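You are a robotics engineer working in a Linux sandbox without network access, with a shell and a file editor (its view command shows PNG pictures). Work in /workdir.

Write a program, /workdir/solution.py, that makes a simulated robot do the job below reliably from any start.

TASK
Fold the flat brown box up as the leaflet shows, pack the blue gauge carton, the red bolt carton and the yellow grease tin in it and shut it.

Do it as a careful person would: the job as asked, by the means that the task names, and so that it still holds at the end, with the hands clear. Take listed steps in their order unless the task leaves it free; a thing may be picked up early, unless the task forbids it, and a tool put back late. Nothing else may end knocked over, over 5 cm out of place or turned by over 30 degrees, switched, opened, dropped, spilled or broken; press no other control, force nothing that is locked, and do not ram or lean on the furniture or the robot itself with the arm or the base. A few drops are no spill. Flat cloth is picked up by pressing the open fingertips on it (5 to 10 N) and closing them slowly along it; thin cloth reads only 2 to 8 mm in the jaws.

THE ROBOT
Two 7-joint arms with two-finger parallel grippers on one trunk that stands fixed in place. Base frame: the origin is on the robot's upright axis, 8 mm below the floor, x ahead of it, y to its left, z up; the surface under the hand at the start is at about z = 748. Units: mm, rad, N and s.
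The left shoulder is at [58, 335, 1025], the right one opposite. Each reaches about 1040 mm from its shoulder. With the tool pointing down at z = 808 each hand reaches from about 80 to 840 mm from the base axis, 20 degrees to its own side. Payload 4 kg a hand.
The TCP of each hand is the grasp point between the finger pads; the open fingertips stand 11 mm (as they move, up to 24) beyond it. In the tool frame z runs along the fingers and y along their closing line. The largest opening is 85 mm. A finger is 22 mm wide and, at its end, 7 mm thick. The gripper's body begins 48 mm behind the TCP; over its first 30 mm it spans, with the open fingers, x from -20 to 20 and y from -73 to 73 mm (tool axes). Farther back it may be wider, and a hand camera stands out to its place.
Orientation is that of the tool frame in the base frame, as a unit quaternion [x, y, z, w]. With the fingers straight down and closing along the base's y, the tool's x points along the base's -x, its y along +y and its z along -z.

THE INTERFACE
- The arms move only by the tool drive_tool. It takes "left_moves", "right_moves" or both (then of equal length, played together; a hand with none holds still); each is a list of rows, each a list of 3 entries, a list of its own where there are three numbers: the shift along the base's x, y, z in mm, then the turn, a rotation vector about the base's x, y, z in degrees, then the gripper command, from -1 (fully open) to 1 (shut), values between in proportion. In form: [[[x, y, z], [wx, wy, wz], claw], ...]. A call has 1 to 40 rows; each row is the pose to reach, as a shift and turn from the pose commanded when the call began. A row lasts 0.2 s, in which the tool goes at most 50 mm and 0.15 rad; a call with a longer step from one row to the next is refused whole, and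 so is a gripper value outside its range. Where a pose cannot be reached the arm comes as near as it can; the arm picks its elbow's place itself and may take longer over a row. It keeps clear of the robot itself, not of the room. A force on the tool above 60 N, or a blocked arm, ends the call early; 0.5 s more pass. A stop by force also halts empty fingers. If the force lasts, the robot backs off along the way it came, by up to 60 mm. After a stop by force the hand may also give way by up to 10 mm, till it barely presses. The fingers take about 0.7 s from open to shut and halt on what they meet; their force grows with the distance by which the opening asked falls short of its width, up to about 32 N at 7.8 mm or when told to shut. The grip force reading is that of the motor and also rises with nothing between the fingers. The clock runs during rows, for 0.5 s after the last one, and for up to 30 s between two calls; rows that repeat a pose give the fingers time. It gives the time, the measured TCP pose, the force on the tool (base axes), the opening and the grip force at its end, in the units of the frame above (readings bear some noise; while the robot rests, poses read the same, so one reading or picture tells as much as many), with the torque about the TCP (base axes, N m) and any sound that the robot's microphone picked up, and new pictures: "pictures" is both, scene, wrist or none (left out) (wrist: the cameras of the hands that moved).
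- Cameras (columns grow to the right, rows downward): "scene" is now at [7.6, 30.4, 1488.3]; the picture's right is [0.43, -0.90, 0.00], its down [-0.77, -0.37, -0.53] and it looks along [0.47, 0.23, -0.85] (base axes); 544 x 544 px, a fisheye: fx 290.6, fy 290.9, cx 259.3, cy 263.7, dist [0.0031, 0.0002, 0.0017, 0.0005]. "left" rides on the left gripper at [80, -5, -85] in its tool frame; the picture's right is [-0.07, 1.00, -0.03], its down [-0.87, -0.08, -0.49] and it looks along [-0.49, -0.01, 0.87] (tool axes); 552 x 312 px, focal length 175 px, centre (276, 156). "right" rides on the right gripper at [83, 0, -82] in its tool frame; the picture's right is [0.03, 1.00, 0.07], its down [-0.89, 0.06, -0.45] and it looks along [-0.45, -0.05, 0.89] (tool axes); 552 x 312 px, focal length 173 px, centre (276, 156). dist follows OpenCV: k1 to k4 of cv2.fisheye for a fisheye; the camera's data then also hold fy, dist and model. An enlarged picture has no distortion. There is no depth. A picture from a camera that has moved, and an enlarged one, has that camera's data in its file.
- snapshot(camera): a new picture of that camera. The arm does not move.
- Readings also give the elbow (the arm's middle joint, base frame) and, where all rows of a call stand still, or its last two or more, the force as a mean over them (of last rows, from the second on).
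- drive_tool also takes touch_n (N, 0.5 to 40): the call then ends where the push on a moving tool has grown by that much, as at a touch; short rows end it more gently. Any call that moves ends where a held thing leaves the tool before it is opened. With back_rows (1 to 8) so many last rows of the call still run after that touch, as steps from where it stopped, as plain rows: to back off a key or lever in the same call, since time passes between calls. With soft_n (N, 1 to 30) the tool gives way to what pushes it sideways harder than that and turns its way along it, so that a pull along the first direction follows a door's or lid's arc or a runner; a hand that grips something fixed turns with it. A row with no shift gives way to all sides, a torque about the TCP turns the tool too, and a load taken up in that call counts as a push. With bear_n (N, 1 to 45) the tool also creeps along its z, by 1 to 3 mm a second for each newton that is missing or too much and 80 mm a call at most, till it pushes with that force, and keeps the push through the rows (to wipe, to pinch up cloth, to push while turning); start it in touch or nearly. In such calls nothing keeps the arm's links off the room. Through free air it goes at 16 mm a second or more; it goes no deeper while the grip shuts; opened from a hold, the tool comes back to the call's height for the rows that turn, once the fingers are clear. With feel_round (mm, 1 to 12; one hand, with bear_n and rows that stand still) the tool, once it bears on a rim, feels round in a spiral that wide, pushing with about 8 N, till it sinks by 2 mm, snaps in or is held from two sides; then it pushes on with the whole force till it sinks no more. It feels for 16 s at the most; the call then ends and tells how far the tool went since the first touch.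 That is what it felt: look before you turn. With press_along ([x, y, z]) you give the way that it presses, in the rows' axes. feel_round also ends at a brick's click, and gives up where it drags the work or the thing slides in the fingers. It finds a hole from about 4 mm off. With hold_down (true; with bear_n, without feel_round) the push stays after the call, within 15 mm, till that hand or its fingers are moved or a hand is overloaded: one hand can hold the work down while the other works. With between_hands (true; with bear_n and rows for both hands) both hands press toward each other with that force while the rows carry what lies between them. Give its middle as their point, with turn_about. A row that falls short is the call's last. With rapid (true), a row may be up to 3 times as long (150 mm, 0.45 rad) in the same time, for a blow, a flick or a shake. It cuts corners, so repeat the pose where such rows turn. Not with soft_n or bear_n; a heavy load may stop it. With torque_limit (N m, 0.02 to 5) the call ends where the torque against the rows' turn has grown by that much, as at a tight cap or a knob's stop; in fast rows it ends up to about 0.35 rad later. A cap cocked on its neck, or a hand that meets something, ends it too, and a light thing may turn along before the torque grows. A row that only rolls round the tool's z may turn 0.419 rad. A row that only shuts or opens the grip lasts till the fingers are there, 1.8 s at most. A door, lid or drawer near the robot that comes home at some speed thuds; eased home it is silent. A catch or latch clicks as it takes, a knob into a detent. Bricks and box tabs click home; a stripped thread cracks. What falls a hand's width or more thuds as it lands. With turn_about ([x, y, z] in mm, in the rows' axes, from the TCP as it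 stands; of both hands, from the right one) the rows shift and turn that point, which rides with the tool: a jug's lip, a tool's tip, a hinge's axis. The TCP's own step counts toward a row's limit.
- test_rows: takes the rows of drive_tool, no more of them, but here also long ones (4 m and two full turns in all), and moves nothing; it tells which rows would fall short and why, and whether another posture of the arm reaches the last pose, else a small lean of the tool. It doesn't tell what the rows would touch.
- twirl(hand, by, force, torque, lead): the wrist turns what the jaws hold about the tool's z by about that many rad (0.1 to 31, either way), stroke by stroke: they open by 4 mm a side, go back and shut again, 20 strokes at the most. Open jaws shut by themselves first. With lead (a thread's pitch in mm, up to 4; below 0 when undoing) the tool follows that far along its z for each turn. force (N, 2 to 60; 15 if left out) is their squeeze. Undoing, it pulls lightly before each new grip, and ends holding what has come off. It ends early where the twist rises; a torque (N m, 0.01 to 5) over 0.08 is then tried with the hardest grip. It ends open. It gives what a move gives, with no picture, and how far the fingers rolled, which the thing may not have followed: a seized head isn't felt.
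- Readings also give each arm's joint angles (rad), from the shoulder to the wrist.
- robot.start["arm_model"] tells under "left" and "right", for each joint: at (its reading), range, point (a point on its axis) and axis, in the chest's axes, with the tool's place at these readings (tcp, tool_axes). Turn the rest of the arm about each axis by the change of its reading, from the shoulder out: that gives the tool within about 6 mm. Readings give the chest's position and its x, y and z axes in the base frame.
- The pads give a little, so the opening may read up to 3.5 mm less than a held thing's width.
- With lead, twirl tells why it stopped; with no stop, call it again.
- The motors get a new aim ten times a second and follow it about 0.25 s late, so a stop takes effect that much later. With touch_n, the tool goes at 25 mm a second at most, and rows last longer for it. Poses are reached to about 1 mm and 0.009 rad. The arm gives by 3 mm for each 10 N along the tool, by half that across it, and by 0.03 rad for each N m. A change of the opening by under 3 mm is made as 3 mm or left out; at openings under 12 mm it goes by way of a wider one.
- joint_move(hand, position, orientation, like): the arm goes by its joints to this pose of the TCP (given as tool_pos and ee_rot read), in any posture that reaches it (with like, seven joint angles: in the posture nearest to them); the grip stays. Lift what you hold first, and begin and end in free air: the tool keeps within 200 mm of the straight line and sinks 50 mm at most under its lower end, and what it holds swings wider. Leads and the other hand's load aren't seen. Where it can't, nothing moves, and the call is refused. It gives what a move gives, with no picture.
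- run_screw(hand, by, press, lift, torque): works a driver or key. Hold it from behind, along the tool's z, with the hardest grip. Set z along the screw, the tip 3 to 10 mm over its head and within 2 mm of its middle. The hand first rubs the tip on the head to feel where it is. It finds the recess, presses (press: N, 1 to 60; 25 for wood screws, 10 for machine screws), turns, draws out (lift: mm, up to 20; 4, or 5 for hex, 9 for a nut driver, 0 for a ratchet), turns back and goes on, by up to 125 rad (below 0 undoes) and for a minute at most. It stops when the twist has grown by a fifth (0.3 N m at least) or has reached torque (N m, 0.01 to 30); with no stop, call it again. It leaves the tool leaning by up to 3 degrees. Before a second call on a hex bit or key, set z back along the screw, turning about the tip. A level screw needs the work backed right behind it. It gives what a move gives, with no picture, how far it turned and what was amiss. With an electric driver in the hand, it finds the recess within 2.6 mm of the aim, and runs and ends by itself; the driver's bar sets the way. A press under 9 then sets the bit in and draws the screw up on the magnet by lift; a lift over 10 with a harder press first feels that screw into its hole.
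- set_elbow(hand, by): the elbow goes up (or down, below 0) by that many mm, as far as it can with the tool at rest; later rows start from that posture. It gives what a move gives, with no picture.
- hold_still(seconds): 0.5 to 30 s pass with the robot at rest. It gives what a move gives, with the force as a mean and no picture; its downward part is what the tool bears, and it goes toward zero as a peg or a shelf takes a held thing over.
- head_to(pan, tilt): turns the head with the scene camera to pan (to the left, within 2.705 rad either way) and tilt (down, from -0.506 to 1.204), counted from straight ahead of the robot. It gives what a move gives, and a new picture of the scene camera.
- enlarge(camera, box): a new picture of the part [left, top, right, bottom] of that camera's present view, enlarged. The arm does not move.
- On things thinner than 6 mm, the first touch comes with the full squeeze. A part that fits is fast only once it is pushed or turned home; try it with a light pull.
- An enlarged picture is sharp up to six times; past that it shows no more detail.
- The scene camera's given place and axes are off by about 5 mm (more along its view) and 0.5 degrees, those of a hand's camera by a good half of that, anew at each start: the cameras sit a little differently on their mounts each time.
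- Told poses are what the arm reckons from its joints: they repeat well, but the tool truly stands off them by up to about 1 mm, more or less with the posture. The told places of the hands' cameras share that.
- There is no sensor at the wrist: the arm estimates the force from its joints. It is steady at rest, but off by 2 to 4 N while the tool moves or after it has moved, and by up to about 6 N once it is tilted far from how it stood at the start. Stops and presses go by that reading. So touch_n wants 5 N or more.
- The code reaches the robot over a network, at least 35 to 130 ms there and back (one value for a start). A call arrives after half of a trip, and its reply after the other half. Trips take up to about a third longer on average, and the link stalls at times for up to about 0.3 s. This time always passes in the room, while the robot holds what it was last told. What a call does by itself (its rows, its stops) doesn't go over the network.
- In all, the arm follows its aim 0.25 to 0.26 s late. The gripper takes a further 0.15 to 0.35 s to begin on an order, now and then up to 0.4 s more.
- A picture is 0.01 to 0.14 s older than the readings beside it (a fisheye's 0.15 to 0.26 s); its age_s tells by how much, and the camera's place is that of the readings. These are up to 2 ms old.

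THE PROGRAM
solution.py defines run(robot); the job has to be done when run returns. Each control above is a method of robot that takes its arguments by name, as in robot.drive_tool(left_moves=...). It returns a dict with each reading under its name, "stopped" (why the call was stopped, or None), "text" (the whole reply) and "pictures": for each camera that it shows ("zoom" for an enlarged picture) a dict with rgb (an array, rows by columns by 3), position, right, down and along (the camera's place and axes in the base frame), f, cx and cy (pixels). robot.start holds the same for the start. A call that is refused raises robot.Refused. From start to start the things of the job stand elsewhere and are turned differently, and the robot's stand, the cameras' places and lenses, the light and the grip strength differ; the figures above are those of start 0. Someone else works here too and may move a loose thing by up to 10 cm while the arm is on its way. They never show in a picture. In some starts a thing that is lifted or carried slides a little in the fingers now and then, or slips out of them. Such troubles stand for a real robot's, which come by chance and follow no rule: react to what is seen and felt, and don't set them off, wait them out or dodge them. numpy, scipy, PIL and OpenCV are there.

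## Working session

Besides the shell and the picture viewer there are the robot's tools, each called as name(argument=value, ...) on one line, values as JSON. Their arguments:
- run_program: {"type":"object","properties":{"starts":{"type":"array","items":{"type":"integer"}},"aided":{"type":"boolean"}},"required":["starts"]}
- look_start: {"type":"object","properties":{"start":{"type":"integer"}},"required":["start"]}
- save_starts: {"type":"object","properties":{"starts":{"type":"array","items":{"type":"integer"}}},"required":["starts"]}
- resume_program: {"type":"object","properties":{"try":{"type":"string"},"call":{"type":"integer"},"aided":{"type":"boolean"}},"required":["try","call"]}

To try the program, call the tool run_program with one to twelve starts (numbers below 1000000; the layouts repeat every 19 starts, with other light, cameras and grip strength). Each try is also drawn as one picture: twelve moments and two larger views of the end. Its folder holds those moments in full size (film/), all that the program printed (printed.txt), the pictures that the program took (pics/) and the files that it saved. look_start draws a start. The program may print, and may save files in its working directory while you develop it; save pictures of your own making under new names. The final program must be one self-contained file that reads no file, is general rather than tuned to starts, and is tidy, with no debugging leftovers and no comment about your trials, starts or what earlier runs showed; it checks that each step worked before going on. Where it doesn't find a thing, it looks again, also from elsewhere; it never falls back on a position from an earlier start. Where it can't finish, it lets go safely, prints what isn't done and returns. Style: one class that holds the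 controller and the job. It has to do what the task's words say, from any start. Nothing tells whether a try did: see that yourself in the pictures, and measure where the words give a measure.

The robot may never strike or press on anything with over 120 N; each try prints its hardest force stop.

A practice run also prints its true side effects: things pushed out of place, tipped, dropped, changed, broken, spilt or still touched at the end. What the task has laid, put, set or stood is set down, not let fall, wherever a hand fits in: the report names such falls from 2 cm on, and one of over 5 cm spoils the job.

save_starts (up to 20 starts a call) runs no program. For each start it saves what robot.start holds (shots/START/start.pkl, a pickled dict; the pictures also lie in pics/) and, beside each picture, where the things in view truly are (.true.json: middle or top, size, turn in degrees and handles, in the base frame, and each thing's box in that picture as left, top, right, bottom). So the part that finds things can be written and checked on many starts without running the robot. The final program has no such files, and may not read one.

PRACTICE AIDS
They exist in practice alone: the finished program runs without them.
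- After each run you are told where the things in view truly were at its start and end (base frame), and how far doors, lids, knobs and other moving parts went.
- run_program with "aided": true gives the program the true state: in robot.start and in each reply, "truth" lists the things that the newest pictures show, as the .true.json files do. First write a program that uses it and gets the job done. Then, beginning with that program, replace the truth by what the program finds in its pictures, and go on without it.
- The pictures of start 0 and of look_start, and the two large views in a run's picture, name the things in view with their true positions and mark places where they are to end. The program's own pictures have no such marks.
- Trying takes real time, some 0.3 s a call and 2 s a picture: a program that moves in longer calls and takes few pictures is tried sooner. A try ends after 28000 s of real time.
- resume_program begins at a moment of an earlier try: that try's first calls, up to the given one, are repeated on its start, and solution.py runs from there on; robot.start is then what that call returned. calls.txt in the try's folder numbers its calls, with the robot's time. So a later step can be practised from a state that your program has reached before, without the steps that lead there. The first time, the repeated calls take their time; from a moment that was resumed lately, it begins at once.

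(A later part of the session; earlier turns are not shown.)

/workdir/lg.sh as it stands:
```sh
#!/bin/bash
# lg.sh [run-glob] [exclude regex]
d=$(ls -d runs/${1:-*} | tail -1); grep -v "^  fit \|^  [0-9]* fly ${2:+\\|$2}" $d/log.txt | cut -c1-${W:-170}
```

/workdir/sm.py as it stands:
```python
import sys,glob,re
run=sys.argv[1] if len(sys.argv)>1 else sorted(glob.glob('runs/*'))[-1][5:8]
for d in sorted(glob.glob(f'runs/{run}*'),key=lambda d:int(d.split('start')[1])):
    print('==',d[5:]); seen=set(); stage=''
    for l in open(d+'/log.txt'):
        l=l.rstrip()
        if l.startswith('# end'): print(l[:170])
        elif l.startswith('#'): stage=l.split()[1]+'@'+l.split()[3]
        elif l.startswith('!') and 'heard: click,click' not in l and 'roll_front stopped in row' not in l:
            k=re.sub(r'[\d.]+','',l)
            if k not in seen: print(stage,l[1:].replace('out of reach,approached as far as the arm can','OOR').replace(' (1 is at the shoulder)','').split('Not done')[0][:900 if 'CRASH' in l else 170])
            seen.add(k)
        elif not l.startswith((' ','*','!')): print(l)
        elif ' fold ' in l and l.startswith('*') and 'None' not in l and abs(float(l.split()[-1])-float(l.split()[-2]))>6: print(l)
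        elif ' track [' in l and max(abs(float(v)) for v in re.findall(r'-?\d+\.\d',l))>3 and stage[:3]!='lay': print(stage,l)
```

run_program(starts=[0,1,2,3,13,18], aided=true)

```text
start 0: the program ran to its end; ended at 468 s after 164 calls; force stops 0; side effects: none; picture: runs/054_start0/film.png
truly, at the start (base frame, mm): flat brown box middle [502.0, -74.0, 750.0], turned 54.0 degrees; blue gauge carton middle [757.0, -11.0, 759.0], turned 79.0 degrees; flat brown box inside top [501.0, -73.0, 751.0], turned 54.0 degrees; red bolt carton middle [714.0, 164.0, 757.0], turned -166.0 degrees; yellow grease tin middle [756.0, -99.0, 759.0], turned -109.0 degrees; flat brown box right lid wing middle [407.0, 114.0, 750.0], turned to 0.0 degrees (shut 90.0, open 0.0); flat brown box right back ear middle [488.0, 67.0, 750.0], turned to 0.0 degrees (shut 90.0, open 0.0); flat brown box left side middle [439.0, -159.0, 750.0], turned to 0.0 degrees (shut 90.0, open 0.0); flat brown box right side middle [564.0, 10.0, 750.0], turned to -0.0 degrees (shut 90.0, open 0.0); flat brown box lid middle [353.0, 36.0, 750.0], turned to -0.0 degrees (shut 90.0, open 0.0); flat brown box left back ear middle [363.0, -102.0, 750.0], turned to 0.0 degrees (shut 90.0, open 0.0); flat brown box left front ear middle [518.0, -216.0, 750.0], turned to -0.0 degrees (shut 90.0, open 0.0); flat brown box back wall middle [425.0, -18.0, 750.0], turned to -0.0 degrees (shut 90.0, open 0.0); flat brown box lid flap middle [284.0, 87.0, 750.0], turned to -0.0 degrees (shut 90.0, open 0.0); yellow towel middle [435.0, 496.0, 773.0], its own corners [[457.0, 509.0, 751.0], [495.0, 569.0, 765.0], [479.0, 565.0, 807.0], [421.0, 341.0, 757.0]], 23% lying open; flat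 brown box front wall middle [579.0, -131.0, 750.0], turned to -0.0 degrees (shut 90.0, open 0.0)
truly, at the end (base frame, mm): flat brown box middle [498.0, -59.0, 750.0], turned -1.0 degrees; blue gauge carton middle [757.0, -11.0, 759.0], turned 79.0 degrees; flat brown box inside top [498.0, -57.0, 751.0], turned -1.0 degrees; red bolt carton middle [714.0, 164.0, 757.0], turned -166.0 degrees; yellow grease tin middle [756.0, -99.0, 759.0], turned -109.0 degrees; yellow towel middle [435.0, 496.0, 773.0], its own corners [[457.0, 509.0, 751.0], [495.0, 569.0, 765.0], [479.0, 565.0, 807.0], [421.0, 341.0, 757.0]], 23% lying open; flat brown box inner wall middle [496.0, -181.0, 794.0], turned to 5.5 degrees (shut 90.0, open 0.0); flat brown box lid flap middle [503.0, 212.0, 750.0], turned to 0.0 degrees (shut 90.0, open 0.0); flat brown box wall top middle [496.0, -176.0, 767.0], turned to 58.4 degrees (shut 90.0, open 0.0); flat brown box left front ear middle [439.0, -130.0, 779.0], turned to 82.0 degrees (shut 90.0, open 0.0); flat brown box front wall middle [496.0, -153.0, 757.0], turned to 17.4 degrees (shut 90.0, open 0.0); flat brown box left lid wing middle [406.0, 131.0, 750.0], turned to 0.0 degrees (shut 90.0, open 0.0); lantern handle middle [683.0, -539.0, 895.0], turned -129.0 degrees; flat brown box right front ear middle [554.0, -133.0, 779.0], turned to 79.8 degrees (shut 90.0, open 0.0); lantern hood middle [683.0, -539.0, 850.0], turned -129.0 degrees; flat brown box lid middle [501.0, 126.0, 750.0], turned to -0.0 degrees (shut 90.0, open 0.0)
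truly, parts that move: flat brown box right lid wing turns from 90 (shut) to 0 (open) degrees: 0 at the start, 0 to 0 on the way, 0 at the end; flat brown box right back ear turns from 90 (shut) to 0 (open) degrees: 0 at the start, -6 to 139.2 on the way, 80.6 at the end; flat brown box left side turns from 90 (shut) to 0 (open) degrees: 0 at the start, 0 to 138.6 on the way, 79 at the end; flat brown box right side turns from 90 (shut) to 0 (open) degrees: -0 at the start, -0 to 137.4 on the way, 78.6 at the end; flat brown box lid turns from 90 (shut) to 0 (open) degrees: -0 at the start, -0.1 to 0.1 on the way, -0 at the end; flat brown box left back ear turns from 90 (shut) to 0 (open) degrees: 0 at the start, -8.5 to 141.8 on the way, 81.9 at the end; flat brown box left front ear turns from 90 (shut) to 0 (open) degrees: -0 at the start, -8.5 to 141.3 on the way, 82 at the end; flat brown box back wall turns from 90 (shut) to 0 (open) degrees: -0 at the start, -0.1 to 0.1 on the way, -0 at the end

start 1: the program ran to its end; ended at 871 s after 343 calls; force stops 0; side effects: kit meter broken; red bolt carton was let fall 4 cm into its place; picture: runs/054_start1/film.png
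truly, at the start (base frame, mm): flat brown box middle [441.0, 189.0, 748.0], turned -19.0 degrees; blue gauge carton middle [592.0, -16.0, 757.0], turned -127.0 degrees; flat brown box inside top [442.0, 191.0, 750.0], turned -19.0 degrees; red bolt carton middle [546.0, -117.0, 756.0], turned 85.0 degrees; yellow grease tin middle [660.0, 103.0, 757.0], turned -50.0 degrees; red tray middle [534.0, -251.0, 762.0], turned -81.0 degrees; steel knurled nut middle [552.0, -385.0, 885.0], turned -18.0 degrees; lantern handle middle [593.0, -398.0, 894.0], turned -18.0 degrees; flat brown box right front ear middle [509.0, 63.0, 748.0], turned to -0.0 degrees (shut 90.0, open 0.0); flat brown box back wall middle [472.0, 279.0, 748.0], turned to -0.0 degrees (shut 90.0, open 0.0); flat brown box lid middle [500.0, 364.0, 748.0], turned to 0.0 degrees (shut 90.0, open 0.0); flat brown box left back ear middle [372.0, 312.0, 748.0], turned to 0.0 degrees (shut 90.0, open 0.0); lantern hood middle [593.0, -398.0, 848.0], turned -18.0 degrees; flat brown box inner wall middle [393.0, 48.0, 748.0], turned to 0.0 degrees (shut 90.0, open 0.0); flat brown box left lid wing middle [412.0, 398.0, 748.0], turned to 0.0 degrees (shut 90.0, open 0.0); steel knurled nut middle [634.0, -411.0, 885.0], turned -18.0 degrees
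truly, at the end (base frame, mm): flat brown box middle [250.0, 451.0, 748.0], turned -1.0 degrees; blue gauge carton middle [325.0, 230.0, 757.0], turned 84.0 degrees; flat brown box inside top [250.0, 453.0, 750.0], turned -1.0 degrees; red bolt carton middle [349.0, 342.0, 756.0], turned -7.0 degrees; yellow grease tin middle [660.0, 103.0, 757.0], turned -50.0 degrees; flat brown box wall top middle [249.0, 382.0, 796.0], turned to 80.2 degrees (shut 90.0, open 0.0); flat brown box front wall middle [249.0, 379.0, 772.0], turned to 89.5 degrees (shut 90.0, open 0.0); flat brown box right side middle [332.0, 450.0, 772.0], turned to 88.6 degrees (shut 90.0, open 0.0); flat brown box right back ear middle [306.0, 521.0, 772.0], turned to 84.0 degrees (shut 90.0, open 0.0); flat brown box left side middle [168.0, 452.0, 772.0], turned to 88.6 degrees (shut 90.0, open 0.0); flat brown box back wall middle [251.0, 541.0, 763.0], turned to 37.6 degrees (shut 90.0, open 0.0); flat brown box left back ear middle [195.0, 523.0, 772.0], turned to 84.0 degrees (shut 90.0, open 0.0); flat brown box right lid wing middle [327.0, 603.0, 833.0], turned to 95.3 degrees (shut 90.0, open 0.0); flat brown box lid middle [252.0, 613.0, 817.0], turned to -0.4 degrees (shut 90.0, open 0.0); yellow towel middle [300.0, 623.0, 768.0], its own corners [[339.0, 625.0, 750.0], [372.0, 677.0, 759.0], [357.0, 686.0, 793.0], [229.0, 531.0, 749.0]], 20% lying open; flat brown box left lid wing middle [176.0, 605.0, 833.0], turned to 93.6 degrees (shut 90.0, open 0.0)
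truly, parts that move: flat brown box right front ear turns from 90 (shut) to 0 (open) degrees: -0 at the start, -7.7 to 139 on the way, 89.8 at the end; flat brown box back wall turns from 90 (shut) to 0 (open) degrees: -0 at the start, -0.5 to 90.6 on the way, 37.6 at the end; flat brown box lid turns from 90 (shut) to 0 (open) degrees: 0 at the start, -0.7 to 2.5 on the way, -0.4 at the end; flat brown box left back ear turns from 90 (shut) to 0 (open) degrees: 0 at the start, -11.1 to 140.5 on the way, 84 at the end; flat brown box inner wall turns from 90 (shut) to 0 (open) degrees: 0 at the start, 0 to 108.9 on the way, 98.8 at the end; flat brown box left lid wing turns from 90 (shut) to 0 (open) degrees: 0 at the start, 0 to 156.4 on the way, 93.6 at the end; flat brown box lid flap turns from 90 (shut) to 0 (open) degrees: 0 at the start, -2.9 to 102.2 on the way, 50 at the end; flat brown box left side turns from 90 (shut) to 0 (open) degrees: -0 at the start, -0 to 139.8 on the way, 88.6 at the end

start 2: the program did not end by itself; ended at 13196 s after 13301 calls; force stops 0; side effects: kit box inner is still touched; kit box right front ear is still touched; picture: runs/054_start2/film.png
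truly, at the start (base frame, mm): flat brown box middle [495.0, -83.0, 743.0], turned 42.0 degrees; blue gauge carton middle [740.0, -162.0, 752.0], turned -89.0 degrees; flat brown box inside top [494.0, -82.0, 745.0], turned 42.0 degrees; red bolt carton middle [712.0, -39.0, 752.0], turned -128.0 degrees; yellow grease tin middle [652.0, 188.0, 752.0], turned -13.0 degrees; flat brown box left front ear middle [482.0, -226.0, 743.0], turned to -0.0 degrees (shut 90.0, open 0.0); flat brown box front wall middle [559.0, -154.0, 743.0], turned to -0.0 degrees (shut 90.0, open 0.0); flat brown box wall top middle [577.0, -174.0, 743.0], turned to -0.0 degrees (shut 90.0, open 0.0); flat brown box left side middle [417.0, -154.0, 743.0], turned to 0.0 degrees (shut 90.0, open 0.0); flat brown box inner wall middle [594.0, -194.0, 743.0], turned to 0.0 degrees (shut 90.0, open 0.0); flat brown box right lid wing middle [440.0, 120.0, 743.0], turned to 0.0 degrees (shut 90.0, open 0.0); flat brown box right back ear middle [510.0, 57.0, 743.0], turned to 0.0 degrees (shut 90.0, open 0.0); flat brown box left back ear middle [354.0, -83.0, 743.0], turned to 0.0 degrees (shut 90.0, open 0.0); flat brown box right front ear middle [638.0, -86.0, 743.0], turned to -0.0 degrees (shut 90.0, open 0.0); flat brown box lid middle [372.0, 55.0, 743.0], turned to -0.0 degrees (shut 90.0, open 0.0); flat brown box lid flap middle [315.0, 118.0, 743.0], turned to 0.0 degrees (shut 90.0, open 0.0)
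truly, at the end (base frame, mm): flat brown box middle [475.0, -65.0, 743.0], turned -1.0 degrees; blue gauge carton middle [740.0, -162.0, 752.0], turned -89.0 degrees; flat brown box inside top [475.0, -63.0, 745.0], turned -1.0 degrees; red bolt carton middle [712.0, -39.0, 752.0], turned -128.0 degrees; yellow grease tin middle [652.0, 188.0, 752.0], turned -13.0 degrees; flat brown box right front ear middle [533.0, -136.0, 773.0], turned to 85.8 degrees (shut 90.0, open 0.0); flat brown box inner wall middle [473.0, -162.0, 756.0], turned to 116.0 degrees (shut 90.0, open 0.0); flat brown box front wall middle [473.0, -160.0, 747.0], turned to 9.1 degrees (shut 90.0, open 0.0); flat brown box wall top middle [473.0, -184.0, 754.0], turned to 56.6 degrees (shut 90.0, open 0.0); flat brown box right side middle [562.0, -66.0, 766.0], turned to 75.3 degrees (shut 90.0, open 0.0); flat brown box left side middle [389.0, -64.0, 766.0], turned to 79.1 degrees (shut 90.0, open 0.0); flat brown box left back ear middle [416.0, 9.0, 771.0], turned to 79.1 degrees (shut 90.0, open 0.0); flat brown box left front ear middle [416.0, -134.0, 772.0], turned to 86.7 degrees (shut 90.0, open 0.0); flat brown box right back ear middle [538.0, 8.0, 772.0], turned to 78.6 degrees (shut 90.0, open 0.0); flat brown box back wall middle [476.0, 30.0, 743.0], turned to -0.0 degrees (shut 90.0, open 0.0); flat brown box left lid wing middle [383.0, 125.0, 743.0], turned to 0.0 degrees (shut 90.0, open 0.0)
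truly, parts that move: flat brown box left front ear turns from 90 (shut) to 0 (open) degrees: -0 at the start, -7.6 to 140.7 on the way, 86.7 at the end; flat brown box front wall turns from 90 (shut) to 0 (open) degrees: -0 at the start, -0.1 to 52.4 on the way, 9.1 at the end; flat brown box wall top turns from 90 (shut) to 0 (open) degrees: -0 at the start, -0 to 91 on the way, 56.6 at the end; flat brown box left side turns from 90 (shut) to 0 (open) degrees: 0 at the start, 0 to 138.1 on the way, 79.1 at the end; flat brown box inner wall turns from 90 (shut) to 0 (open) degrees: 0 at the start, 0 to 137.8 on the way, 116 at the end; flat brown box right lid wing turns from 90 (shut) to 0 (open) degrees: 0 at the start, 0 to 0 on the way, 0 at the end; flat brown box right back ear turns from 90 (shut) to 0 (open) degrees: 0 at the start, -4.5 to 140.1 on the way, 78.6 at the end; flat brown box left back ear turns from 90 (shut) to 0 (open) degrees: 0 at the start, -7.6 to 140.8 on the way, 79.1 at the end

start 3: the program did not end by itself; ended at 11924 s after 14704 calls; force stops 0; side effects: kit box inner is still touched; picture: runs/054_start3/film.png
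truly, at the start (base frame, mm): flat brown box middle [504.0, 65.0, 735.0], turned 28.0 degrees; blue gauge carton middle [746.0, 10.0, 744.0], turned -27.0 degrees; flat brown box inside top [503.0, 66.0, 737.0], turned 28.0 degrees; red bolt carton middle [697.0, 110.0, 743.0], turned 8.0 degrees; yellow grease tin middle [788.0, 279.0, 744.0], turned -175.0 degrees; flat brown box right lid wing middle [500.0, 276.0, 735.0], turned to 0.0 degrees (shut 90.0, open 0.0); flat brown box inner wall middle [573.0, -67.0, 735.0], turned to 0.0 degrees (shut 90.0, open 0.0); flat brown box left front ear middle [457.0, -70.0, 735.0], turned to -0.0 degrees (shut 90.0, open 0.0); flat brown box wall top middle [561.0, -43.0, 735.0], turned to 0.0 degrees (shut 90.0, open 0.0); flat brown box front wall middle [548.0, -19.0, 735.0], turned to -0.0 degrees (shut 90.0, open 0.0); yellow towel middle [387.0, 508.0, 758.0], its own corners [[408.0, 522.0, 736.0], [446.0, 582.0, 751.0], [430.0, 578.0, 792.0], [375.0, 354.0, 742.0]], 23% lying open; flat brown box right back ear middle [553.0, 198.0, 735.0], turned to 0.0 degrees (shut 90.0, open 0.0); flat brown box lid flap middle [378.0, 304.0, 735.0], turned to 0.0 degrees (shut 90.0, open 0.0); flat brown box lid middle [418.0, 229.0, 735.0], turned to 0.0 degrees (shut 90.0, open 0.0); flat brown box left side middle [411.0, 16.0, 735.0], turned to 0.0 degrees (shut 90.0, open 0.0); flat brown box right front ear middle [642.0, 28.0, 735.0], turned to -0.0 degrees (shut 90.0, open 0.0)
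truly, at the end (base frame, mm): flat brown box middle [488.0, -22.0, 735.0], turned 5.0 degrees; blue gauge carton middle [746.0, 10.0, 744.0], turned -27.0 degrees; flat brown box inside top [487.0, -20.0, 737.0], turned 5.0 degrees; red bolt carton middle [697.0, 110.0, 743.0], turned 8.0 degrees; yellow grease tin middle [788.0, 279.0, 744.0], turned -175.0 degrees; flat brown box right front ear middle [552.0, -88.0, 765.0], turned to 84.7 degrees (shut 90.0, open 0.0); flat brown box left front ear middle [436.0, -97.0, 764.0], turned to 84.9 degrees (shut 90.0, open 0.0); flat brown box inner wall middle [495.0, -121.0, 748.0], turned to 121.0 degrees (shut 90.0, open 0.0); flat brown box front wall middle [495.0, -117.0, 738.0], turned to 6.4 degrees (shut 90.0, open 0.0); flat brown box wall top middle [497.0, -142.0, 743.0], turned to 46.9 degrees (shut 90.0, open 0.0); flat brown box right side middle [575.0, -15.0, 758.0], turned to 75.9 degrees (shut 90.0, open 0.0); flat brown box left side middle [402.0, -28.0, 758.0], turned to 78.2 degrees (shut 90.0, open 0.0); flat brown box left back ear middle [421.0, 47.0, 763.0], turned to 77.7 degrees (shut 90.0, open 0.0); flat brown box right back ear middle [544.0, 56.0, 764.0], turned to 79.1 degrees (shut 90.0, open 0.0); flat brown box back wall middle [480.0, 73.0, 735.0], turned to -0.1 degrees (shut 90.0, open 0.0); flat brown box left lid wing middle [378.0, 158.0, 735.0], turned to 0.0 degrees (shut 90.0, open 0.0)
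truly, parts that move: flat brown box right lid wing turns from 90 (shut) to 0 (open) degrees: 0 at the start, 0 to 0 on the way, 0 at the end; flat brown box inner wall turns from 90 (shut) to 0 (open) degrees: 0 at the start, 0 to 139 on the way, 121 at the end; flat brown box left front ear turns from 90 (shut) to 0 (open) degrees: -0 at the start, -7.8 to 140.9 on the way, 84.9 at the end; flat brown box wall top turns from 90 (shut) to 0 (open) degrees: 0 at the start, 0 to 93.6 on the way, 46.9 at the end; flat brown box front wall turns from 90 (shut) to 0 (open) degrees: -0 at the start, -0.1 to 56.4 on the way, 6.4 at the end; flat brown box right back ear turns from 90 (shut) to 0 (open) degrees: 0 at the start, -5.5 to 140.4 on the way, 79.1 at the end; flat brown box lid flap turns from 90 (shut) to 0 (open) degrees: 0 at the start, 0 to 0 on the way, 0 at the end; flat brown box lid turns from 90 (shut) to 0 (open) degrees: 0 at the start, -0.8 to 0.2 on the way, -0 at the end

start 13: the program ran to its end; ended at 233 s after 86 calls; force stops 0; side effects: none; picture: runs/054_start13/film.png
truly, at the start (base frame, mm): flat brown box middle [634.0, 48.0, 745.0], turned 2.0 degrees; blue gauge carton middle [805.0, 53.0, 753.0], turned 90.0 degrees; flat brown box inside top [634.0, 50.0, 746.0], turned 2.0 degrees; red bolt carton middle [684.0, -208.0, 753.0], turned -9.0 degrees; yellow grease tin middle [840.0, 213.0, 753.0], turned 11.0 degrees; flat brown box left lid wing middle [532.0, 232.0, 745.0], turned to 0.0 degrees (shut 90.0, open 0.0); flat brown box left back ear middle [525.0, 138.0, 745.0], turned to 0.0 degrees (shut 90.0, open 0.0); flat brown box lid middle [626.0, 233.0, 745.0], turned to -0.0 degrees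 (shut 90.0, open 0.0); flat brown box back wall middle [630.0, 143.0, 745.0], turned to -0.0 degrees (shut 90.0, open 0.0); flat brown box left side middle [529.0, 44.0, 745.0], turned to -0.0 degrees (shut 90.0, open 0.0); flat brown box lid flap middle [623.0, 319.0, 745.0], turned to 0.0 degrees (shut 90.0, open 0.0); red tray middle [556.0, -294.0, 759.0], turned -54.0 degrees; flat brown box left front ear middle [533.0, -54.0, 745.0], turned to -0.0 degrees (shut 90.0, open 0.0); flat brown box right lid wing middle [721.0, 240.0, 745.0], turned to 0.0 degrees (shut 90.0, open 0.0); flat brown box inner wall middle [641.0, -100.0, 745.0], turned to 0.0 degrees (shut 90.0, open 0.0); flat brown box right back ear middle [735.0, 147.0, 745.0], turned to 0.0 degrees (shut 90.0, open 0.0)
truly, at the end (base frame, mm): flat brown box middle [643.0, 51.0, 745.0], turned 7.0 degrees; blue gauge carton middle [808.0, 54.0, 753.0], turned 94.0 degrees; flat brown box inside top [642.0, 52.0, 746.0], turned 7.0 degrees; red bolt carton middle [684.0, -208.0, 753.0], turned -9.0 degrees; yellow grease tin middle [840.0, 213.0, 753.0], turned 11.0 degrees; steel knurled nut middle [548.0, -501.0, 881.0], turned -128.0 degrees; lantern handle middle [522.0, -535.0, 890.0], turned -128.0 degrees; steel knurled nut middle [495.0, -569.0, 881.0], turned -128.0 degrees; lantern hood middle [522.0, -535.0, 845.0], turned -128.0 degrees; orange lantern middle [504.0, -521.0, 817.0], turned -128.0 degrees; red tray middle [556.0, -294.0, 759.0], turned -54.0 degrees; flat brown box left lid wing middle [525.0, 226.0, 745.0], turned to 0.0 degrees (shut 90.0, open 0.0); flat brown box lid flap middle [609.0, 319.0, 745.0], turned to 0.0 degrees (shut 90.0, open 0.0); flat brown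 box lid middle [620.0, 235.0, 745.0], turned to -0.0 degrees (shut 90.0, open 0.0); corroded battery middle [402.0, -668.0, 796.0], turned -161.0 degrees; flat brown box left back ear middle [527.0, 132.0, 747.0], turned to 0.0 degrees (shut 90.0, open 0.0)
truly, parts that move: flat brown box left lid wing turns from 90 (shut) to 0 (open) degrees: 0 at the start, 0 to 0 on the way, 0 at the end; flat brown box left back ear turns from 90 (shut) to 0 (open) degrees: 0 at the start, 0 to 0.1 on the way, 0 at the end; flat brown box lid turns from 90 (shut) to 0 (open) degrees: -0 at the start, -0.1 to -0 on the way, -0 at the end; flat brown box back wall turns from 90 (shut) to 0 (open) degrees: -0 at the start, -0 to 0.1 on the way, 0 at the end; flat brown box left side turns from 90 (shut) to 0 (open) degrees: -0 at the start, -0 to 17.2 on the way, 4.9 at the end; flat brown box lid flap turns from 90 (shut) to 0 (open) degrees: 0 at the start, 0 to 0 on the way, 0 at the end; flat brown box left front ear turns from 90 (shut) to 0 (open) degrees: -0 at the start, -0 to -0 on the way, 0 at the end; flat brown box right lid wing turns from 90 (shut) to 0 (open) degrees: 0 at the start, 0 to 0 on the way, 0 at the end

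start 18: the program ran to its end; ended at 776 s after 275 calls; force stops 0; side effects: kit box lid is still touched; picture: runs/054_start18/film.png
truly, at the start (base frame, mm): flat brown box middle [449.0, 53.0, 750.0], turned 168.0 degrees; blue gauge carton middle [708.0, -129.0, 758.0], turned -98.0 degrees; flat brown box inside top [448.0, 52.0, 752.0], turned 168.0 degrees; red bolt carton middle [651.0, 134.0, 758.0], turned 115.0 degrees; yellow grease tin middle [701.0, 9.0, 759.0], turned 143.0 degrees; flat brown box left lid wing middle [503.0, -150.0, 750.0], turned to 0.0 degrees (shut 90.0, open 0.0); flat brown box left back ear middle [532.0, -61.0, 750.0], turned to 0.0 degrees (shut 90.0, open 0.0); flat brown box lid middle [411.0, -128.0, 750.0], turned to 0.0 degrees (shut 90.0, open 0.0); flat brown box back wall middle [429.0, -40.0, 750.0], turned to -0.0 degrees (shut 90.0, open 0.0); flat brown box lid flap middle [393.0, -212.0, 750.0], turned to 0.0 degrees (shut 90.0, open 0.0); flat brown box wall top middle [473.0, 173.0, 750.0], turned to -0.0 degrees (shut 90.0, open 0.0); flat brown box right front ear middle [366.0, 170.0, 750.0], turned to -0.0 degrees (shut 90.0, open 0.0); flat brown box inner wall middle [479.0, 199.0, 750.0], turned to 0.0 degrees (shut 90.0, open 0.0); flat brown box front wall middle [468.0, 147.0, 750.0], turned to -0.0 degrees (shut 90.0, open 0.0); flat brown box left side middle [551.0, 32.0, 750.0], turned to -0.0 degrees (shut 90.0, open 0.0); flat brown box right side middle [346.0, 75.0, 750.0], turned to -0.0 degrees (shut 90.0, open 0.0)
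truly, at the end (base frame, mm): flat brown box middle [486.0, -11.0, 794.0], turned -176.0 degrees; blue gauge carton middle [708.0, -129.0, 758.0], turned -98.0 degrees; flat brown box inside top [486.0, -13.0, 795.0], turned -176.0 degrees; red bolt carton middle [651.0, 134.0, 758.0], turned 115.0 degrees; yellow grease tin middle [701.0, 9.0, 759.0], turned 143.0 degrees; flat brown box back wall middle [492.0, -90.0, 750.0], turned to 38.2 degrees (shut 90.0, open 0.0); flat brown box lid middle [499.0, -180.0, 750.0], turned to 0.1 degrees (shut 90.0, open 0.0); flat brown box right back ear middle [436.0, -85.0, 769.0], turned to 84.2 degrees (shut 90.0, open 0.0); flat brown box left back ear middle [547.0, -77.0, 769.0], turned to 84.2 degrees (shut 90.0, open 0.0); flat brown box left lid wing middle [574.0, -177.0, 768.0], turned to 95.8 degrees (shut 90.0, open 0.0); flat brown box right lid wing middle [404.0, -190.0, 751.0], turned to 2.1 degrees (shut 90.0, open 0.0); flat brown box lid flap middle [504.0, -257.0, 766.0], turned to 55.3 degrees (shut 90.0, open 0.0); flat brown box right side middle [405.0, -31.0, 813.0], turned to 88.7 degrees (shut 90.0, open 0.0); flat brown box left side middle [569.0, -19.0, 813.0], turned to 88.7 degrees (shut 90.0, open 0.0); flat brown box inner wall middle [483.0, 25.0, 854.0], turned to 98.6 degrees (shut 90.0, open 0.0); flat brown box wall top middle [484.0, 14.0, 874.0], turned to 80.4 degrees (shut 90.0, open 0.0)
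truly, parts that move: flat brown box left lid wing turns from 90 (shut) to 0 (open) degrees: 0 at the start, 0 to 159.8 on the way, 95.8 at the end; flat brown box left back ear turns from 90 (shut) to 0 (open) degrees: 0 at the start, -7.5 to 140.1 on the way, 84.2 at the end; flat brown box lid turns from 90 (shut) to 0 (open) degrees: 0 at the start, -0.2 to 5.8 on the way, 0.1 at the end; flat brown box back wall turns from 90 (shut) to 0 (open) degrees: -0 at the start, -0.5 to 90.6 on the way, 38.2 at the end; flat brown box lid flap turns from 90 (shut) to 0 (open) degrees: 0 at the start, -1.4 to 111.9 on the way, 55.3 at the end; flat brown box wall top turns from 90 (shut) to 0 (open) degrees: -0 at the start, -0 to 97.5 on the way, 80.4 at the end; flat brown box right front ear turns from 90 (shut) to 0 (open) degrees: -0 at the start, -9.2 to 141.5 on the way, 89.6 at the end; flat brown box inner wall turns from 90 (shut) to 0 (open) degrees: 0 at the start, 0 to 108.4 on the way, 98.6 at the end
```

```bash
cd /workdir; python3 sm.py
```

```text
== 054_start0
fold_front@106  lock the front wall: the inner wall is not between the fingers
* 127 fold front wall 61 24.6
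fold_front@106  lock the front wall: not yet done
* 139 fold front wall 64 23.4
* 151 fold front wall 63 18.7
* 164 fold front wall 62 17.4
fold_front@106  Gave up: could not lock the front wall. 
# end 164 468.0 Ls=79 LFe=82 LBe=82 F=17 T=58 I=6 B=0 Lw=0 Rw=0 Fl=0 box=[498,-59,750],-1,0 Rs=79 RFe=80 RBe=81 Lid=0
== 054_start1
fold_front@109  lock the front wall: not yet done
pack@255 * 256 track [26.1,-1.7,-44.5] 23.4
pack@255  TXT 273 set_jaws heard: crack stopped in row 6 (right hand): the held thing left the tool; the commanded pose is now the measured one
pack@255 * 288 track [5.8,12.8,-11.5] 2.1
pack@255 * 311 track [2.1,-9.5,-11.5] 3.9
pack@255  pack the blue gauge carton: the blue gauge carton is not where it was
pack@255 * 317 track [1.6,-9.5,-11.5] 4.0
pack@255  TXT 343 fly right hand OOR: row 2 (row 2: joint 4 at its end; short by 25.0 mm and 0.0 rad) stopped in row 3 (right hand): the arm was blocked (hand on the other arm)
pack@255  Gave up: the arm was stopped: stopped in row 3 (right hand): the arm was blocked (hand on the other arm); the commanded pose is now the measured one. 
# end 343 870.5 Ls=89 RFe=90 LBe=84 B=38 Lid=-1 Lw=94 Rw=95 Fl=50 box=[250,451,748],-1,0 Rs=89 LFe=90 RBe=84 F=90 T=80 I=99
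== 054_start2
fold_front@106  lock the front wall: the inner wall is not between the fingers
* 128 fold front wall 59 22.3
fold_front@106  lock the front wall: not yet done
fold_front@106  TXT 161 fly left hand OOR: row 3 (row 3: the arm would meet the other arm; short by 22.0 mm and 0.0 rad)
* 166 fold front wall 17 8.0
fold_front@106  TXT 184 lock_front left hand OOR: row 1 (row 1: the arm would meet the other arm; short by 20.0 mm and 0.0 rad)
== 054_start3
fold_front@106  lock the front wall: the inner wall is not between the fingers
* 128 fold front wall 59 25.0
fold_front@106  lock the front wall: not yet done
fold_front@106  TXT 182 lock_front left hand OOR: row 3 (row 3: the arm would meet the other arm; short by 20.0 mm and 0.0 rad)
fold_front@106  TXT 191 fly left hand OOR: row 1 (row 1: the arm would meet the other arm; short by 31.0 mm and 0.0 rad)
== 054_start13
lay_out@0  slide the blank into place: the side is not between the fingers
lay_out@0  slide the blank into place: not yet done
lay_out@0  slide the blank into place: the panel's edge was not felt
lay_out@0  Gave up: could not slide the blank into place. 
# end 86 232.3 Ls=5 LFe=0 LBe=0 F=0 T=0 I=0 Lid=0 Lw=0 Fl=0 box=[643,51,745],7,0 Rs=0 RFe=0 RBe=0 B=0 Rw=0
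== 054_start18
fold_lid_parts@176  fold the near wing: not yet done
fold_lid_parts@176  Gave up: could not fold the near wing. 
# end 275 775.9 Ls=89 RFe=90 LBe=84 F=90 T=80 I=99 B=38 Lid=0 Lw=96 Fl=55 box=[486,-11,794],-176,38 Rs=89 LFe=90 RBe=84 Rw=2
```

```bash
cd /workdir; grep -v "^  fit" runs/054_start2/log.txt | sed -n '/^# fold_front/,$p' | grep -v " pry " | head -60 | cut -c1-200 | sed -n '1,8p;52,60p'; tail -2 runs/054_start2/log.txt | cut -c1-250; for s in 0 3; do ./lg.sh 054_start$s " pry " | sed -n '/^# fold_front/,$p' | head -6; done; for s in 2 3; do head -400 runs/054_start$s/log.txt > /tmp/l; mv /tmp/l runs/054_start$s/log.txt; done
```

```text
# fold_front call 106 t 315.7
* 107 track [-1.4,-1.2,-0.1] 0.3
  108 fly r [0.1,-107.8,26.0] F [1,-1,1] [0,0,34] w 85.1    [27,40,13,106,-21,34,0]
  109 fly r [1.0,-108.3,28.3] F [2,0,1] [0,-1,34] w 85.1    [27,39,13,106,-21,35,0]
  121 push_over r [0.2,-146.5,7.1] F [0,-1,0] [0,0,33] w 40.5    
  122 push_over r [0.1,-71.0,83.5] F [1,-3,3] [0,0,33] w 40.7  F=52 T=23 I=30 box=[484,-64,743],0,0  
  123 curl_front r [0.1,-88.4,51.3] F [1,-3,5] [0,0,33] w 6.8  F=18 T=78 I=33  
! lock the front wall: the inner wall is not between the fingers
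* 166 fold front wall 17 8.0
! lock the front wall: not yet done
  167 fly l [-0.4,49.0,12.7] F [1,-2,-2] [0,1,1] w 0.0    [7,48,-24,104,-30,20,6]
  168 hold l [-0.2,49.2,2.3] F [-6,3,35] [0,1,1] w 0.0    
* 169 track [-0.7,-1.4,-0.1] 0.4
  170 fly r [49.8,-151.3,38.1] F [1,0,-1] [-5,3,35] w 50.4  box=[474,-64,743],-1,0  [-1,49,17,102,-62,63,60]
  171 roll_front r [50.1,-76.4,49.0] F [1,-1,0] [-5,2,34] w 50.4  LFe=83 RFe=83 F=13 T=48 I=93 box=[474,-65,743],-1,0  
  172 roll_front r [49.9,-63.8,52.5] F [0,0,-1] [-4,1,34] w 50.4  Ls=82 LFe=84 RFe=84 T=49 I=96  
  173 roll_front r [49.9,-55.2,53.5] F [0,1,-1] [-4,1,34] w 50.4  LFe=85 RFe=85 I=99  
! TXT 13299 lock_front left hand out of reach,approached as far as the arm can: row 2 (row 2: the arm would meet the other arm; short by 3.0 mm and 0.0 rad)
! TXT 13300 lock_front left hand out of reach,approached as far as the arm can: row 2 (row 2: the arm would meet the other arm; short by 3.0 mm and 0.0 rad)
# fold_front call 106 t 322.0
* 107 track [-1.2,-0.8,-1.0] 0.5
  120 push_over r [0.5,-145.8,6.7] F [0,0,0] [-3,2,34] w 40.4    
  121 push_over r [0.6,-71.0,83.2] F [0,-4,4] [-3,2,34] w 40.8  F=56 T=32 I=14 box=[498,-53,750],0,0  
  122 curl_front r [0.4,-88.8,51.1] F [0,-3,6] [-3,2,34] w 8.0  F=20 T=94 I=13  
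! lock the front wall: the inner wall is not between the fingers
# fold_front call 106 t 310.8
* 107 track [-1.8,-1.1,-0.2] 0.1
  120 push_over r [0.4,-145.7,7.7] F [1,0,1] [-2,5,34] w 40.3    
  121 push_over r [0.3,-70.2,84.1] F [2,-3,3] [-2,5,34] w 40.9  F=56 T=23 I=24  
  122 curl_front r [0.8,-88.8,51.5] F [1,-3,5] [-2,5,34] w 9.3  F=22 T=81 I=25  
! lock the front wall: the inner wall is not between the fingers
```

```bash
cd /workdir && ./lg.sh 054_start13 | head -34; ./lg.sh 046_start13 | sed -n '8,24p'
```

```text
# lay_out call 0 t 0.0
* goal [532.0,16.0,750.2,-12.0] from [615.3,45.4,750.2,2.9]
  7 feel_bench r [0.5,0.1,-5.8] F [-1,-1,0] [-1,-1,0] w 0.0  box=[635,49,745],2,0 STOP 
* 13 calib [-0.9,-0.1,-1.7] 0.7
  hand {'left': [0.0,0.0,0.0],'right': [2.8,-0.9,-1.7]}
  15 hold l [1.9,24.2,6.4] F [-9,6,36] [-2,0,-1] w 0.0  box=[637,48,745],2,0  
* 16 track [-1.4,-0.1,-1.7] 0.6
  18 pry r [-96.6,-30.8,22.6] F [-1,-1,-1] [-7,4,35] w 85.0  box=[638,47,745],2,0  
  19 pry r [-94.7,-30.0,4.6] F [-1,-1,-1] [-7,4,35] w 85.0    
  20 pry r [-93.6,-30.2,2.7] F [-1,-1,0] [-6,4,35] w 85.0   STOP 
  21 pry r [-83.3,-29.8,2.7] F [-4,0,0] [-6,3,35] w 85.0   STOP 
  22 pry r [-74.6,-31.5,16.3] F [-11,-3,-3] [0,1,34] w 85.4  Ls=16 box=[644,47,745],3,0  
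  23 pry r [-92.6,-29.8,12.4] F [0,-1,-2] [0,1,34] w 85.0  Ls=1  
  24 pry r [-91.3,-31.0,5.2] F [0,-1,-2] [0,1,34] w 85.0    
  25 pry r [-91.2,-31.1,3.4] F [0,-1,-2] [0,1,34] w 85.0   STOP 
  26 pry r [-76.9,-29.6,2.9] F [-3,0,-1] [0,1,34] w 85.0   STOP 
  27 pry r [-53.8,-29.5,39.3] F [-1,-1,-2] [0,1,34] w 85.0  Ls=2  
  28 pry r [-85.5,-29.3,25.4] F [-1,-1,-2] [0,1,34] w 85.0    
  29 push_over r [-84.7,-29.6,9.3] F [-1,-1,-1] [0,1,34] w 70.6    
  30 push_over r [-45.6,-29.2,33.0] F [0,0,-1] [0,1,34] w 70.6    
  31 pinch r [-78.9,-29.3,28.1] F [-1,-1,0] [0,1,34] w 0.0    
! slide the blank into place: the side is not between the fingers
  33 release_hold l [-2.0,26.7,11.5] F [0,-1,1] [0,-1,-2] w 0.0  box=[636,49,745],3,0  
* 35 track [-1.2,-0.4,-1.7] 0.5
* 35 fold near side 2 None
! slide the blank into place: not yet done
  37 hold l [1.9,23.5,6.7] F [-9,4,36] [-1,0,-2] w 0.0  box=[638,48,745],3,0  
* 38 track [-0.7,-0.1,-1.7] 0.5
  40 pry r [-96.5,-29.2,23.2] F [-1,-2,-2] [-7,3,34] w 84.6    
  41 pry r [-94.1,-29.4,5.4] F [-1,-1,-2] [-7,3,34] w 84.6    
  42 pry r [-93.7,-29.4,3.1] F [-1,-1,-2] [-6,3,34] w 84.6   STOP 
  43 pry r [-83.5,-30.1,2.7] F [-4,-1,0] [-6,2,34] w 85.0  Ls=1 box=[640,47,745],3,0 STOP 
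  44 pry r [-72.7,-31.2,15.6] F [-13,-3,-3] [3,2,35] w 85.4  Ls=17 box=[647,49,745],4,0  
  45 pry r [-92.9,-29.7,12.6] F [-1,0,-1] [3,2,35] w 84.6  Ls=3  
  19 pry r [-97.2,-29.8,22.2] F [-1,-1,-1] [-7,4,35] w 85.0   
  20 pry r [-94.7,-30.3,5.1] F [-2,-1,-1] [-6,4,35] w 85.0   
  21 pry r [-94.2,-30.1,2.9] F [-1,0,0] [-6,4,35] w 85.0  STOP 
  22 pry r [-83.6,-30.1,2.3] F [-3,0,0] [-6,3,35] w 85.0  STOP 
  23 pry r [-74.2,-31.3,18.0] F [-10,-3,-2] [1,2,34] w 85.4 Ls=19 box=[644,47,745],3,0  
  24 pry r [-92.1,-29.6,13.8] F [-1,-1,-1] [1,2,34] w 85.0 Ls=4  
  25 pry r [-91.5,-30.4,5.3] F [-1,0,-1] [1,2,34] w 85.0   
  26 pry r [-91.0,-30.3,3.4] F [-1,-1,-1] [1,2,34] w 85.0  STOP 
  27 pry r [-77.0,-29.9,2.6] F [-3,0,-2] [1,2,34] w 85.0  STOP 
  28 pry r [-56.4,-29.8,39.7] F [-6,-1,-1] [1,2,34] w 85.4 Ls=58  
  29 pry r [-85.4,-30.1,24.6] F [0,-1,-1] [1,2,34] w 85.0 Ls=28  
  30 push_over r [-84.4,-29.9,9.2] F [-1,-1,-2] [1,2,34] w 70.6   
  31 push_over r [-48.2,-28.9,34.0] F [-5,-2,2] [1,2,34] w 71.4 Ls=76  
  32 pinch r [-77.6,-29.1,28.8] F [2,-1,-2] [1,2,34] w 3.1 Ls=81  
  33 release_hold l [-1.8,26.0,11.7] F [-2,-1,0] [-1,-1,0] w 0.0 box=[644,44,745],2,0  
  35 slide r [-189.0,-36.5,29.1] F [0,-1,1] [-1,0,0] w 2.7 box=[538,11,745],-12,0  
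  37 hold l [0.2,24.3,6.6] F [-6,3,35] [1,-1,2] w 0.0 box=[539,11,745],-12,0  
```

```bash
cd /workdir && ./lg.sh 054_start18 | sed -n '/^# raise_back/,$p' | sed -n '17,66p' | cut -c1-130; grep -v "^  fit\| fly \| pry " runs/054_start1/log.txt | sed -n '/^# fold_front/,/^# raise_back/p' | cut -c1-140 | head -28
```

```text
  169 push_over r [0.3,251.2,21.4] F [0,3,1] [-2,-8,34] w 25.2  Lid=6 Fl=20  
  170 pinch r [-1.0,255.0,15.5] F [1,-7,2] [-2,-1,35] w 3.1  Lid=4 Fl=54 box=[484,10,750],179,0  
  171 raise_back r [2.1,39.0,187.1] F [6,4,-15] [-1,-1,37] w 3.1  LBe=90 RBe=90 B=91 Fl=-1 box=[483,10,753],179,2  
  173 raise_back r [-1.9,195.0,147.3] F [3,-11,-12] [0,6,35] w 3.1  LBe=86 RBe=86 B=51 Fl=8 box=[483,5,750],179,0  
  174 release_hold l [-1.5,8.8,16.6] F [3,-1,0] [-1,0,0] w 0.0  RBe=85 B=46 Lid=0 Fl=10 box=[485,1,755],180,3  
  175 raise_back l [-1.0,-61.5,156.8] F [2,-1,1] [-1,0,1] w 0.0  B=47  
  176 raise_back r [-0.3,259.9,15.5] F [0,0,4] [2,-1,1] w 2.8  B=38 Lid=1 Fl=57 box=[482,-7,793],180,36  
# fold_lid_parts call 176 t 482.3
  178 hold l [1.9,152.5,4.2] F [-5,-10,36] [2,3,-3] w 0.0  Lid=3 box=[485,-10,794],179,38  
  179 fold_lid_parts r [0.3,260.0,15.5] F [1,2,0] [-4,-10,34] w 19.9  Lid=0 Fl=56  
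  180 push_over r [0.5,267.5,9.5] F [0,2,2] [-4,-9,33] w 40.0  Fl=36  
  181 push_over r [0.2,229.7,33.6] F [2,3,2] [-4,-9,34] w 40.3  Fl=112  
  182 crease r [0.3,275.8,80.9] F [1,-1,1] [-4,-9,34] w 40.0  Fl=56  
* 184 track at [478.8,7.9,748.1,181.1]
  186 pry r [82.9,204.3,21.5] F [1,-1,0] [-4,-10,35] w 84.8    
  187 pry r [80.5,204.8,4.7] F [1,-1,2] [-3,-10,35] w 84.8    
  188 pry r [81.9,204.2,3.0] F [0,-1,3] [-3,-10,35] w 84.8  box=[485,-11,794],179,38 STOP 
  189 pry r [73.7,205.7,3.5] F [2,-1,4] [-3,-10,34] w 85.1   STOP 
  190 pry r [69.7,205.7,17.7] F [15,1,3] [-4,-10,35] w 85.7  Lw=24  
  191 pry r [82.2,204.5,9.0] F [0,-1,1] [-3,-10,35] w 84.8  Lw=8  
  192 pry r [80.8,204.0,3.5] F [1,-1,3] [-3,-9,34] w 84.8    
  193 pry r [82.9,204.1,2.8] F [0,-1,2] [-3,-10,35] w 85.1   STOP 
  194 pry r [73.1,205.4,3.1] F [3,-1,3] [-3,-10,35] w 85.1   STOP 
  195 pry r [53.8,204.9,29.5] F [6,-1,2] [-3,-9,35] w 85.1  Lw=62  
  196 pry r [79.4,205.8,18.2] F [0,-1,1] [-3,-9,34] w 84.8  Lw=30  
  197 push_over r [77.0,204.7,5.4] F [1,-1,1] [-3,-10,35] w 70.0    
  198 push_over r [17.6,204.4,15.2] F [2,0,6] [-3,-9,34] w 70.0  Lw=158  
  200 crease r [62.3,205.2,81.8] F [1,-1,1] [-2,-9,34] w 70.0  Lw=96  
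* 203 track at [478.8,7.9,748.1,181.1]
* 203 fold far wing 96 None
  205 pry r [-82.6,205.2,22.4] F [1,0,0] [-2,-8,34] w 84.8    
  206 pry r [-80.7,205.3,5.5] F [2,-2,1] [-2,-8,34] w 84.8    
  207 pry r [-79.7,204.7,3.3] F [1,-1,1] [-2,-8,34] w 84.8   STOP 
  208 pry r [-73.1,205.7,3.1] F [-1,0,3] [-2,-8,34] w 85.1   STOP 
  209 pry r [-67.3,207.3,13.5] F [-11,2,0] [0,-6,34] w 85.7  Rw=16 Fl=55 box=[486,-11,794],-180,38  
  210 pry r [-81.8,204.9,11.7] F [0,-1,0] [0,-6,34] w 84.8  Rw=1  
  211 pry r [-80.9,204.5,4.6] F [1,0,0] [0,-6,34] w 84.8    
  212 pry r [-80.7,204.5,3.4] F [1,0,1] [0,-6,34] w 84.8   STOP 
  213 pry r [-69.8,205.1,2.9] F [0,-1,2] [0,-6,33] w 85.1   STOP 
  214 pry r [-48.1,204.9,31.4] F [1,0,0] [0,-6,34] w 84.8    
  215 pry r [-75.7,204.8,21.5] F [1,0,0] [0,-6,34] w 84.8    
  216 push_over r [-74.0,205.8,7.0] F [1,-1,1] [0,-6,34] w 70.0  Rw=0  
  217 push_over r [-13.4,205.5,14.9] F [1,-1,1] [0,-6,34] w 70.0  Rw=1  
  219 crease r [-59.3,205.1,83.9] F [1,-1,0] [0,-6,33] w 70.0    
* 221 track at [479.6,6.9,748.1,182.0]
* 221 fold near wing 2 None
! fold the near wing: not yet done
  223 pry r [-82.8,205.2,22.4] F [1,-1,-1] [1,-5,33] w 84.8    
  224 pry r [-80.2,205.5,5.4] F [1,0,1] [1,-5,34] w 84.8    
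  225 pry r [-79.6,205.1,3.7] F [2,0,1] [0,-6,34] w 84.8   STOP 
# fold_front call 109 t 321.7
* 110 track [-0.7,-0.2,-0.5] 0.5
  123 push_over r [0.7,-146.5,7.7] F [0,1,1] [-2,4,34] w 39.7    
  124 push_over r [0.7,-70.1,83.8] F [0,-2,4] [-2,4,34] w 39.9  F=57 T=22 I=24  
  125 curl_front r [1.2,-88.7,52.9] F [3,-2,10] [-2,4,35] w 2.7  Ls=79 Rs=77 LFe=84 RFe=84 F=69 T=11 I=10  
  126 curl_front r [1.1,-116.2,18.1] F [0,-4,5] [-2,4,33] w 2.7  LFe=82 RFe=81 F=11 T=85 I=25  
  128 curl_front r [0.1,-104.4,96.7] F [2,1,-1] [-2,4,34] w 30.0  F=28 T=51 I=9 box=[417,76,748],-5,0  
  130 roll_front r [50.8,-77.6,49.7] F [0,-1,0] [-2,4,34] w 50.0  LFe=83 RFe=84 F=65 T=70 I=15  
  131 roll_front r [50.9,-64.6,52.3] F [2,0,-3] [-2,4,34] w 50.0  LFe=87 RFe=90 F=70 T=69 I=16  
  132 roll_front r [51.0,-56.5,54.4] F [1,-4,-1] [-2,4,34] w 50.0  LFe=94 RFe=96 F=82 T=57 I=14  
  133 roll_front r [50.7,-55.1,44.2] F [0,-1,2] [-2,4,34] w 50.4  Ls=82 Rs=81 LFe=97 RFe=100 F=84 T=65 I=18  
  134 roll_front r [49.8,-54.9,38.2] F [-1,0,0] [-1,4,34] w 45.1  Ls=87 Rs=87 LFe=89 RFe=90 F=83 T=78 I=22  
  135 roll_front r [50.2,-54.8,33.6] F [1,1,3] [-2,3,34] w 39.3  Ls=89 Rs=89 LFe=90 F=87 T=87 I=24  
  136 roll_front r [50.5,-55.4,29.8] F [0,0,3] [-2,4,34] w 36.3  Ls=90 Rs=90 LFe=91 RFe=91 F=88 T=96 I=25  
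! TXT 137 roll_front stopped in row 2 (right hand): the held thing left the tool; the commanded pose is now the measured one
  137 roll_front r [51.1,-57.5,25.9] F [1,1,0] [-2,4,34] w 31.9  LFe=90 RFe=90 I=39 STOP 
! TXT 138 roll_front stopped in row 3 (right hand): the held thing left the tool; the commanded pose is now the measured one
  138 roll_front r [50.1,-61.7,18.7] F [4,2,0] [-2,4,34] w 22.9  T=95 I=60 STOP 
  139 roll_front r [50.2,-63.6,18.0] F [0,2,6] [-1,4,34] w 18.9  Ls=89 Rs=89 F=89 T=88 I=75  
  140 roll_front r [49.7,-65.5,16.7] F [1,3,1] [-1,3,34] w 16.0  Ls=88 Rs=88 T=77 I=92  
  141 roll_front r [50.2,-67.9,9.9] F [1,2,1] [-1,3,34] w 11.1  F=90 T=70 I=108  
  142 release_hold l [-0.9,50.2,18.4] F [1,2,1] [1,0,0] w 0.0  box=[417,75,748],-5,0  
  144 lock_front l [-60.1,-67.1,60.9] F [0,1,0] [1,1,0] w 0.0    
  145 lock_front l [-60.3,-67.2,52.3] F [0,1,2] [1,0,0] w 0.0   STOP 
  146 lock_front l [-60.3,-67.3,51.5] F [-3,3,15] [2,1,0] w 0.0    
  147 lock_front l [-60.2,-67.5,51.4] F [-5,5,22] [2,0,0] w 0.0  box=[417,75,749],-5,0  
  148 lock_front l [-60.3,-67.4,51.4] F [-6,5,29] [2,0,0] w 0.0    
  149 lock_front l [-60.3,-67.6,51.3] F [-8,6,36] [3,0,0] w 0.0    
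```

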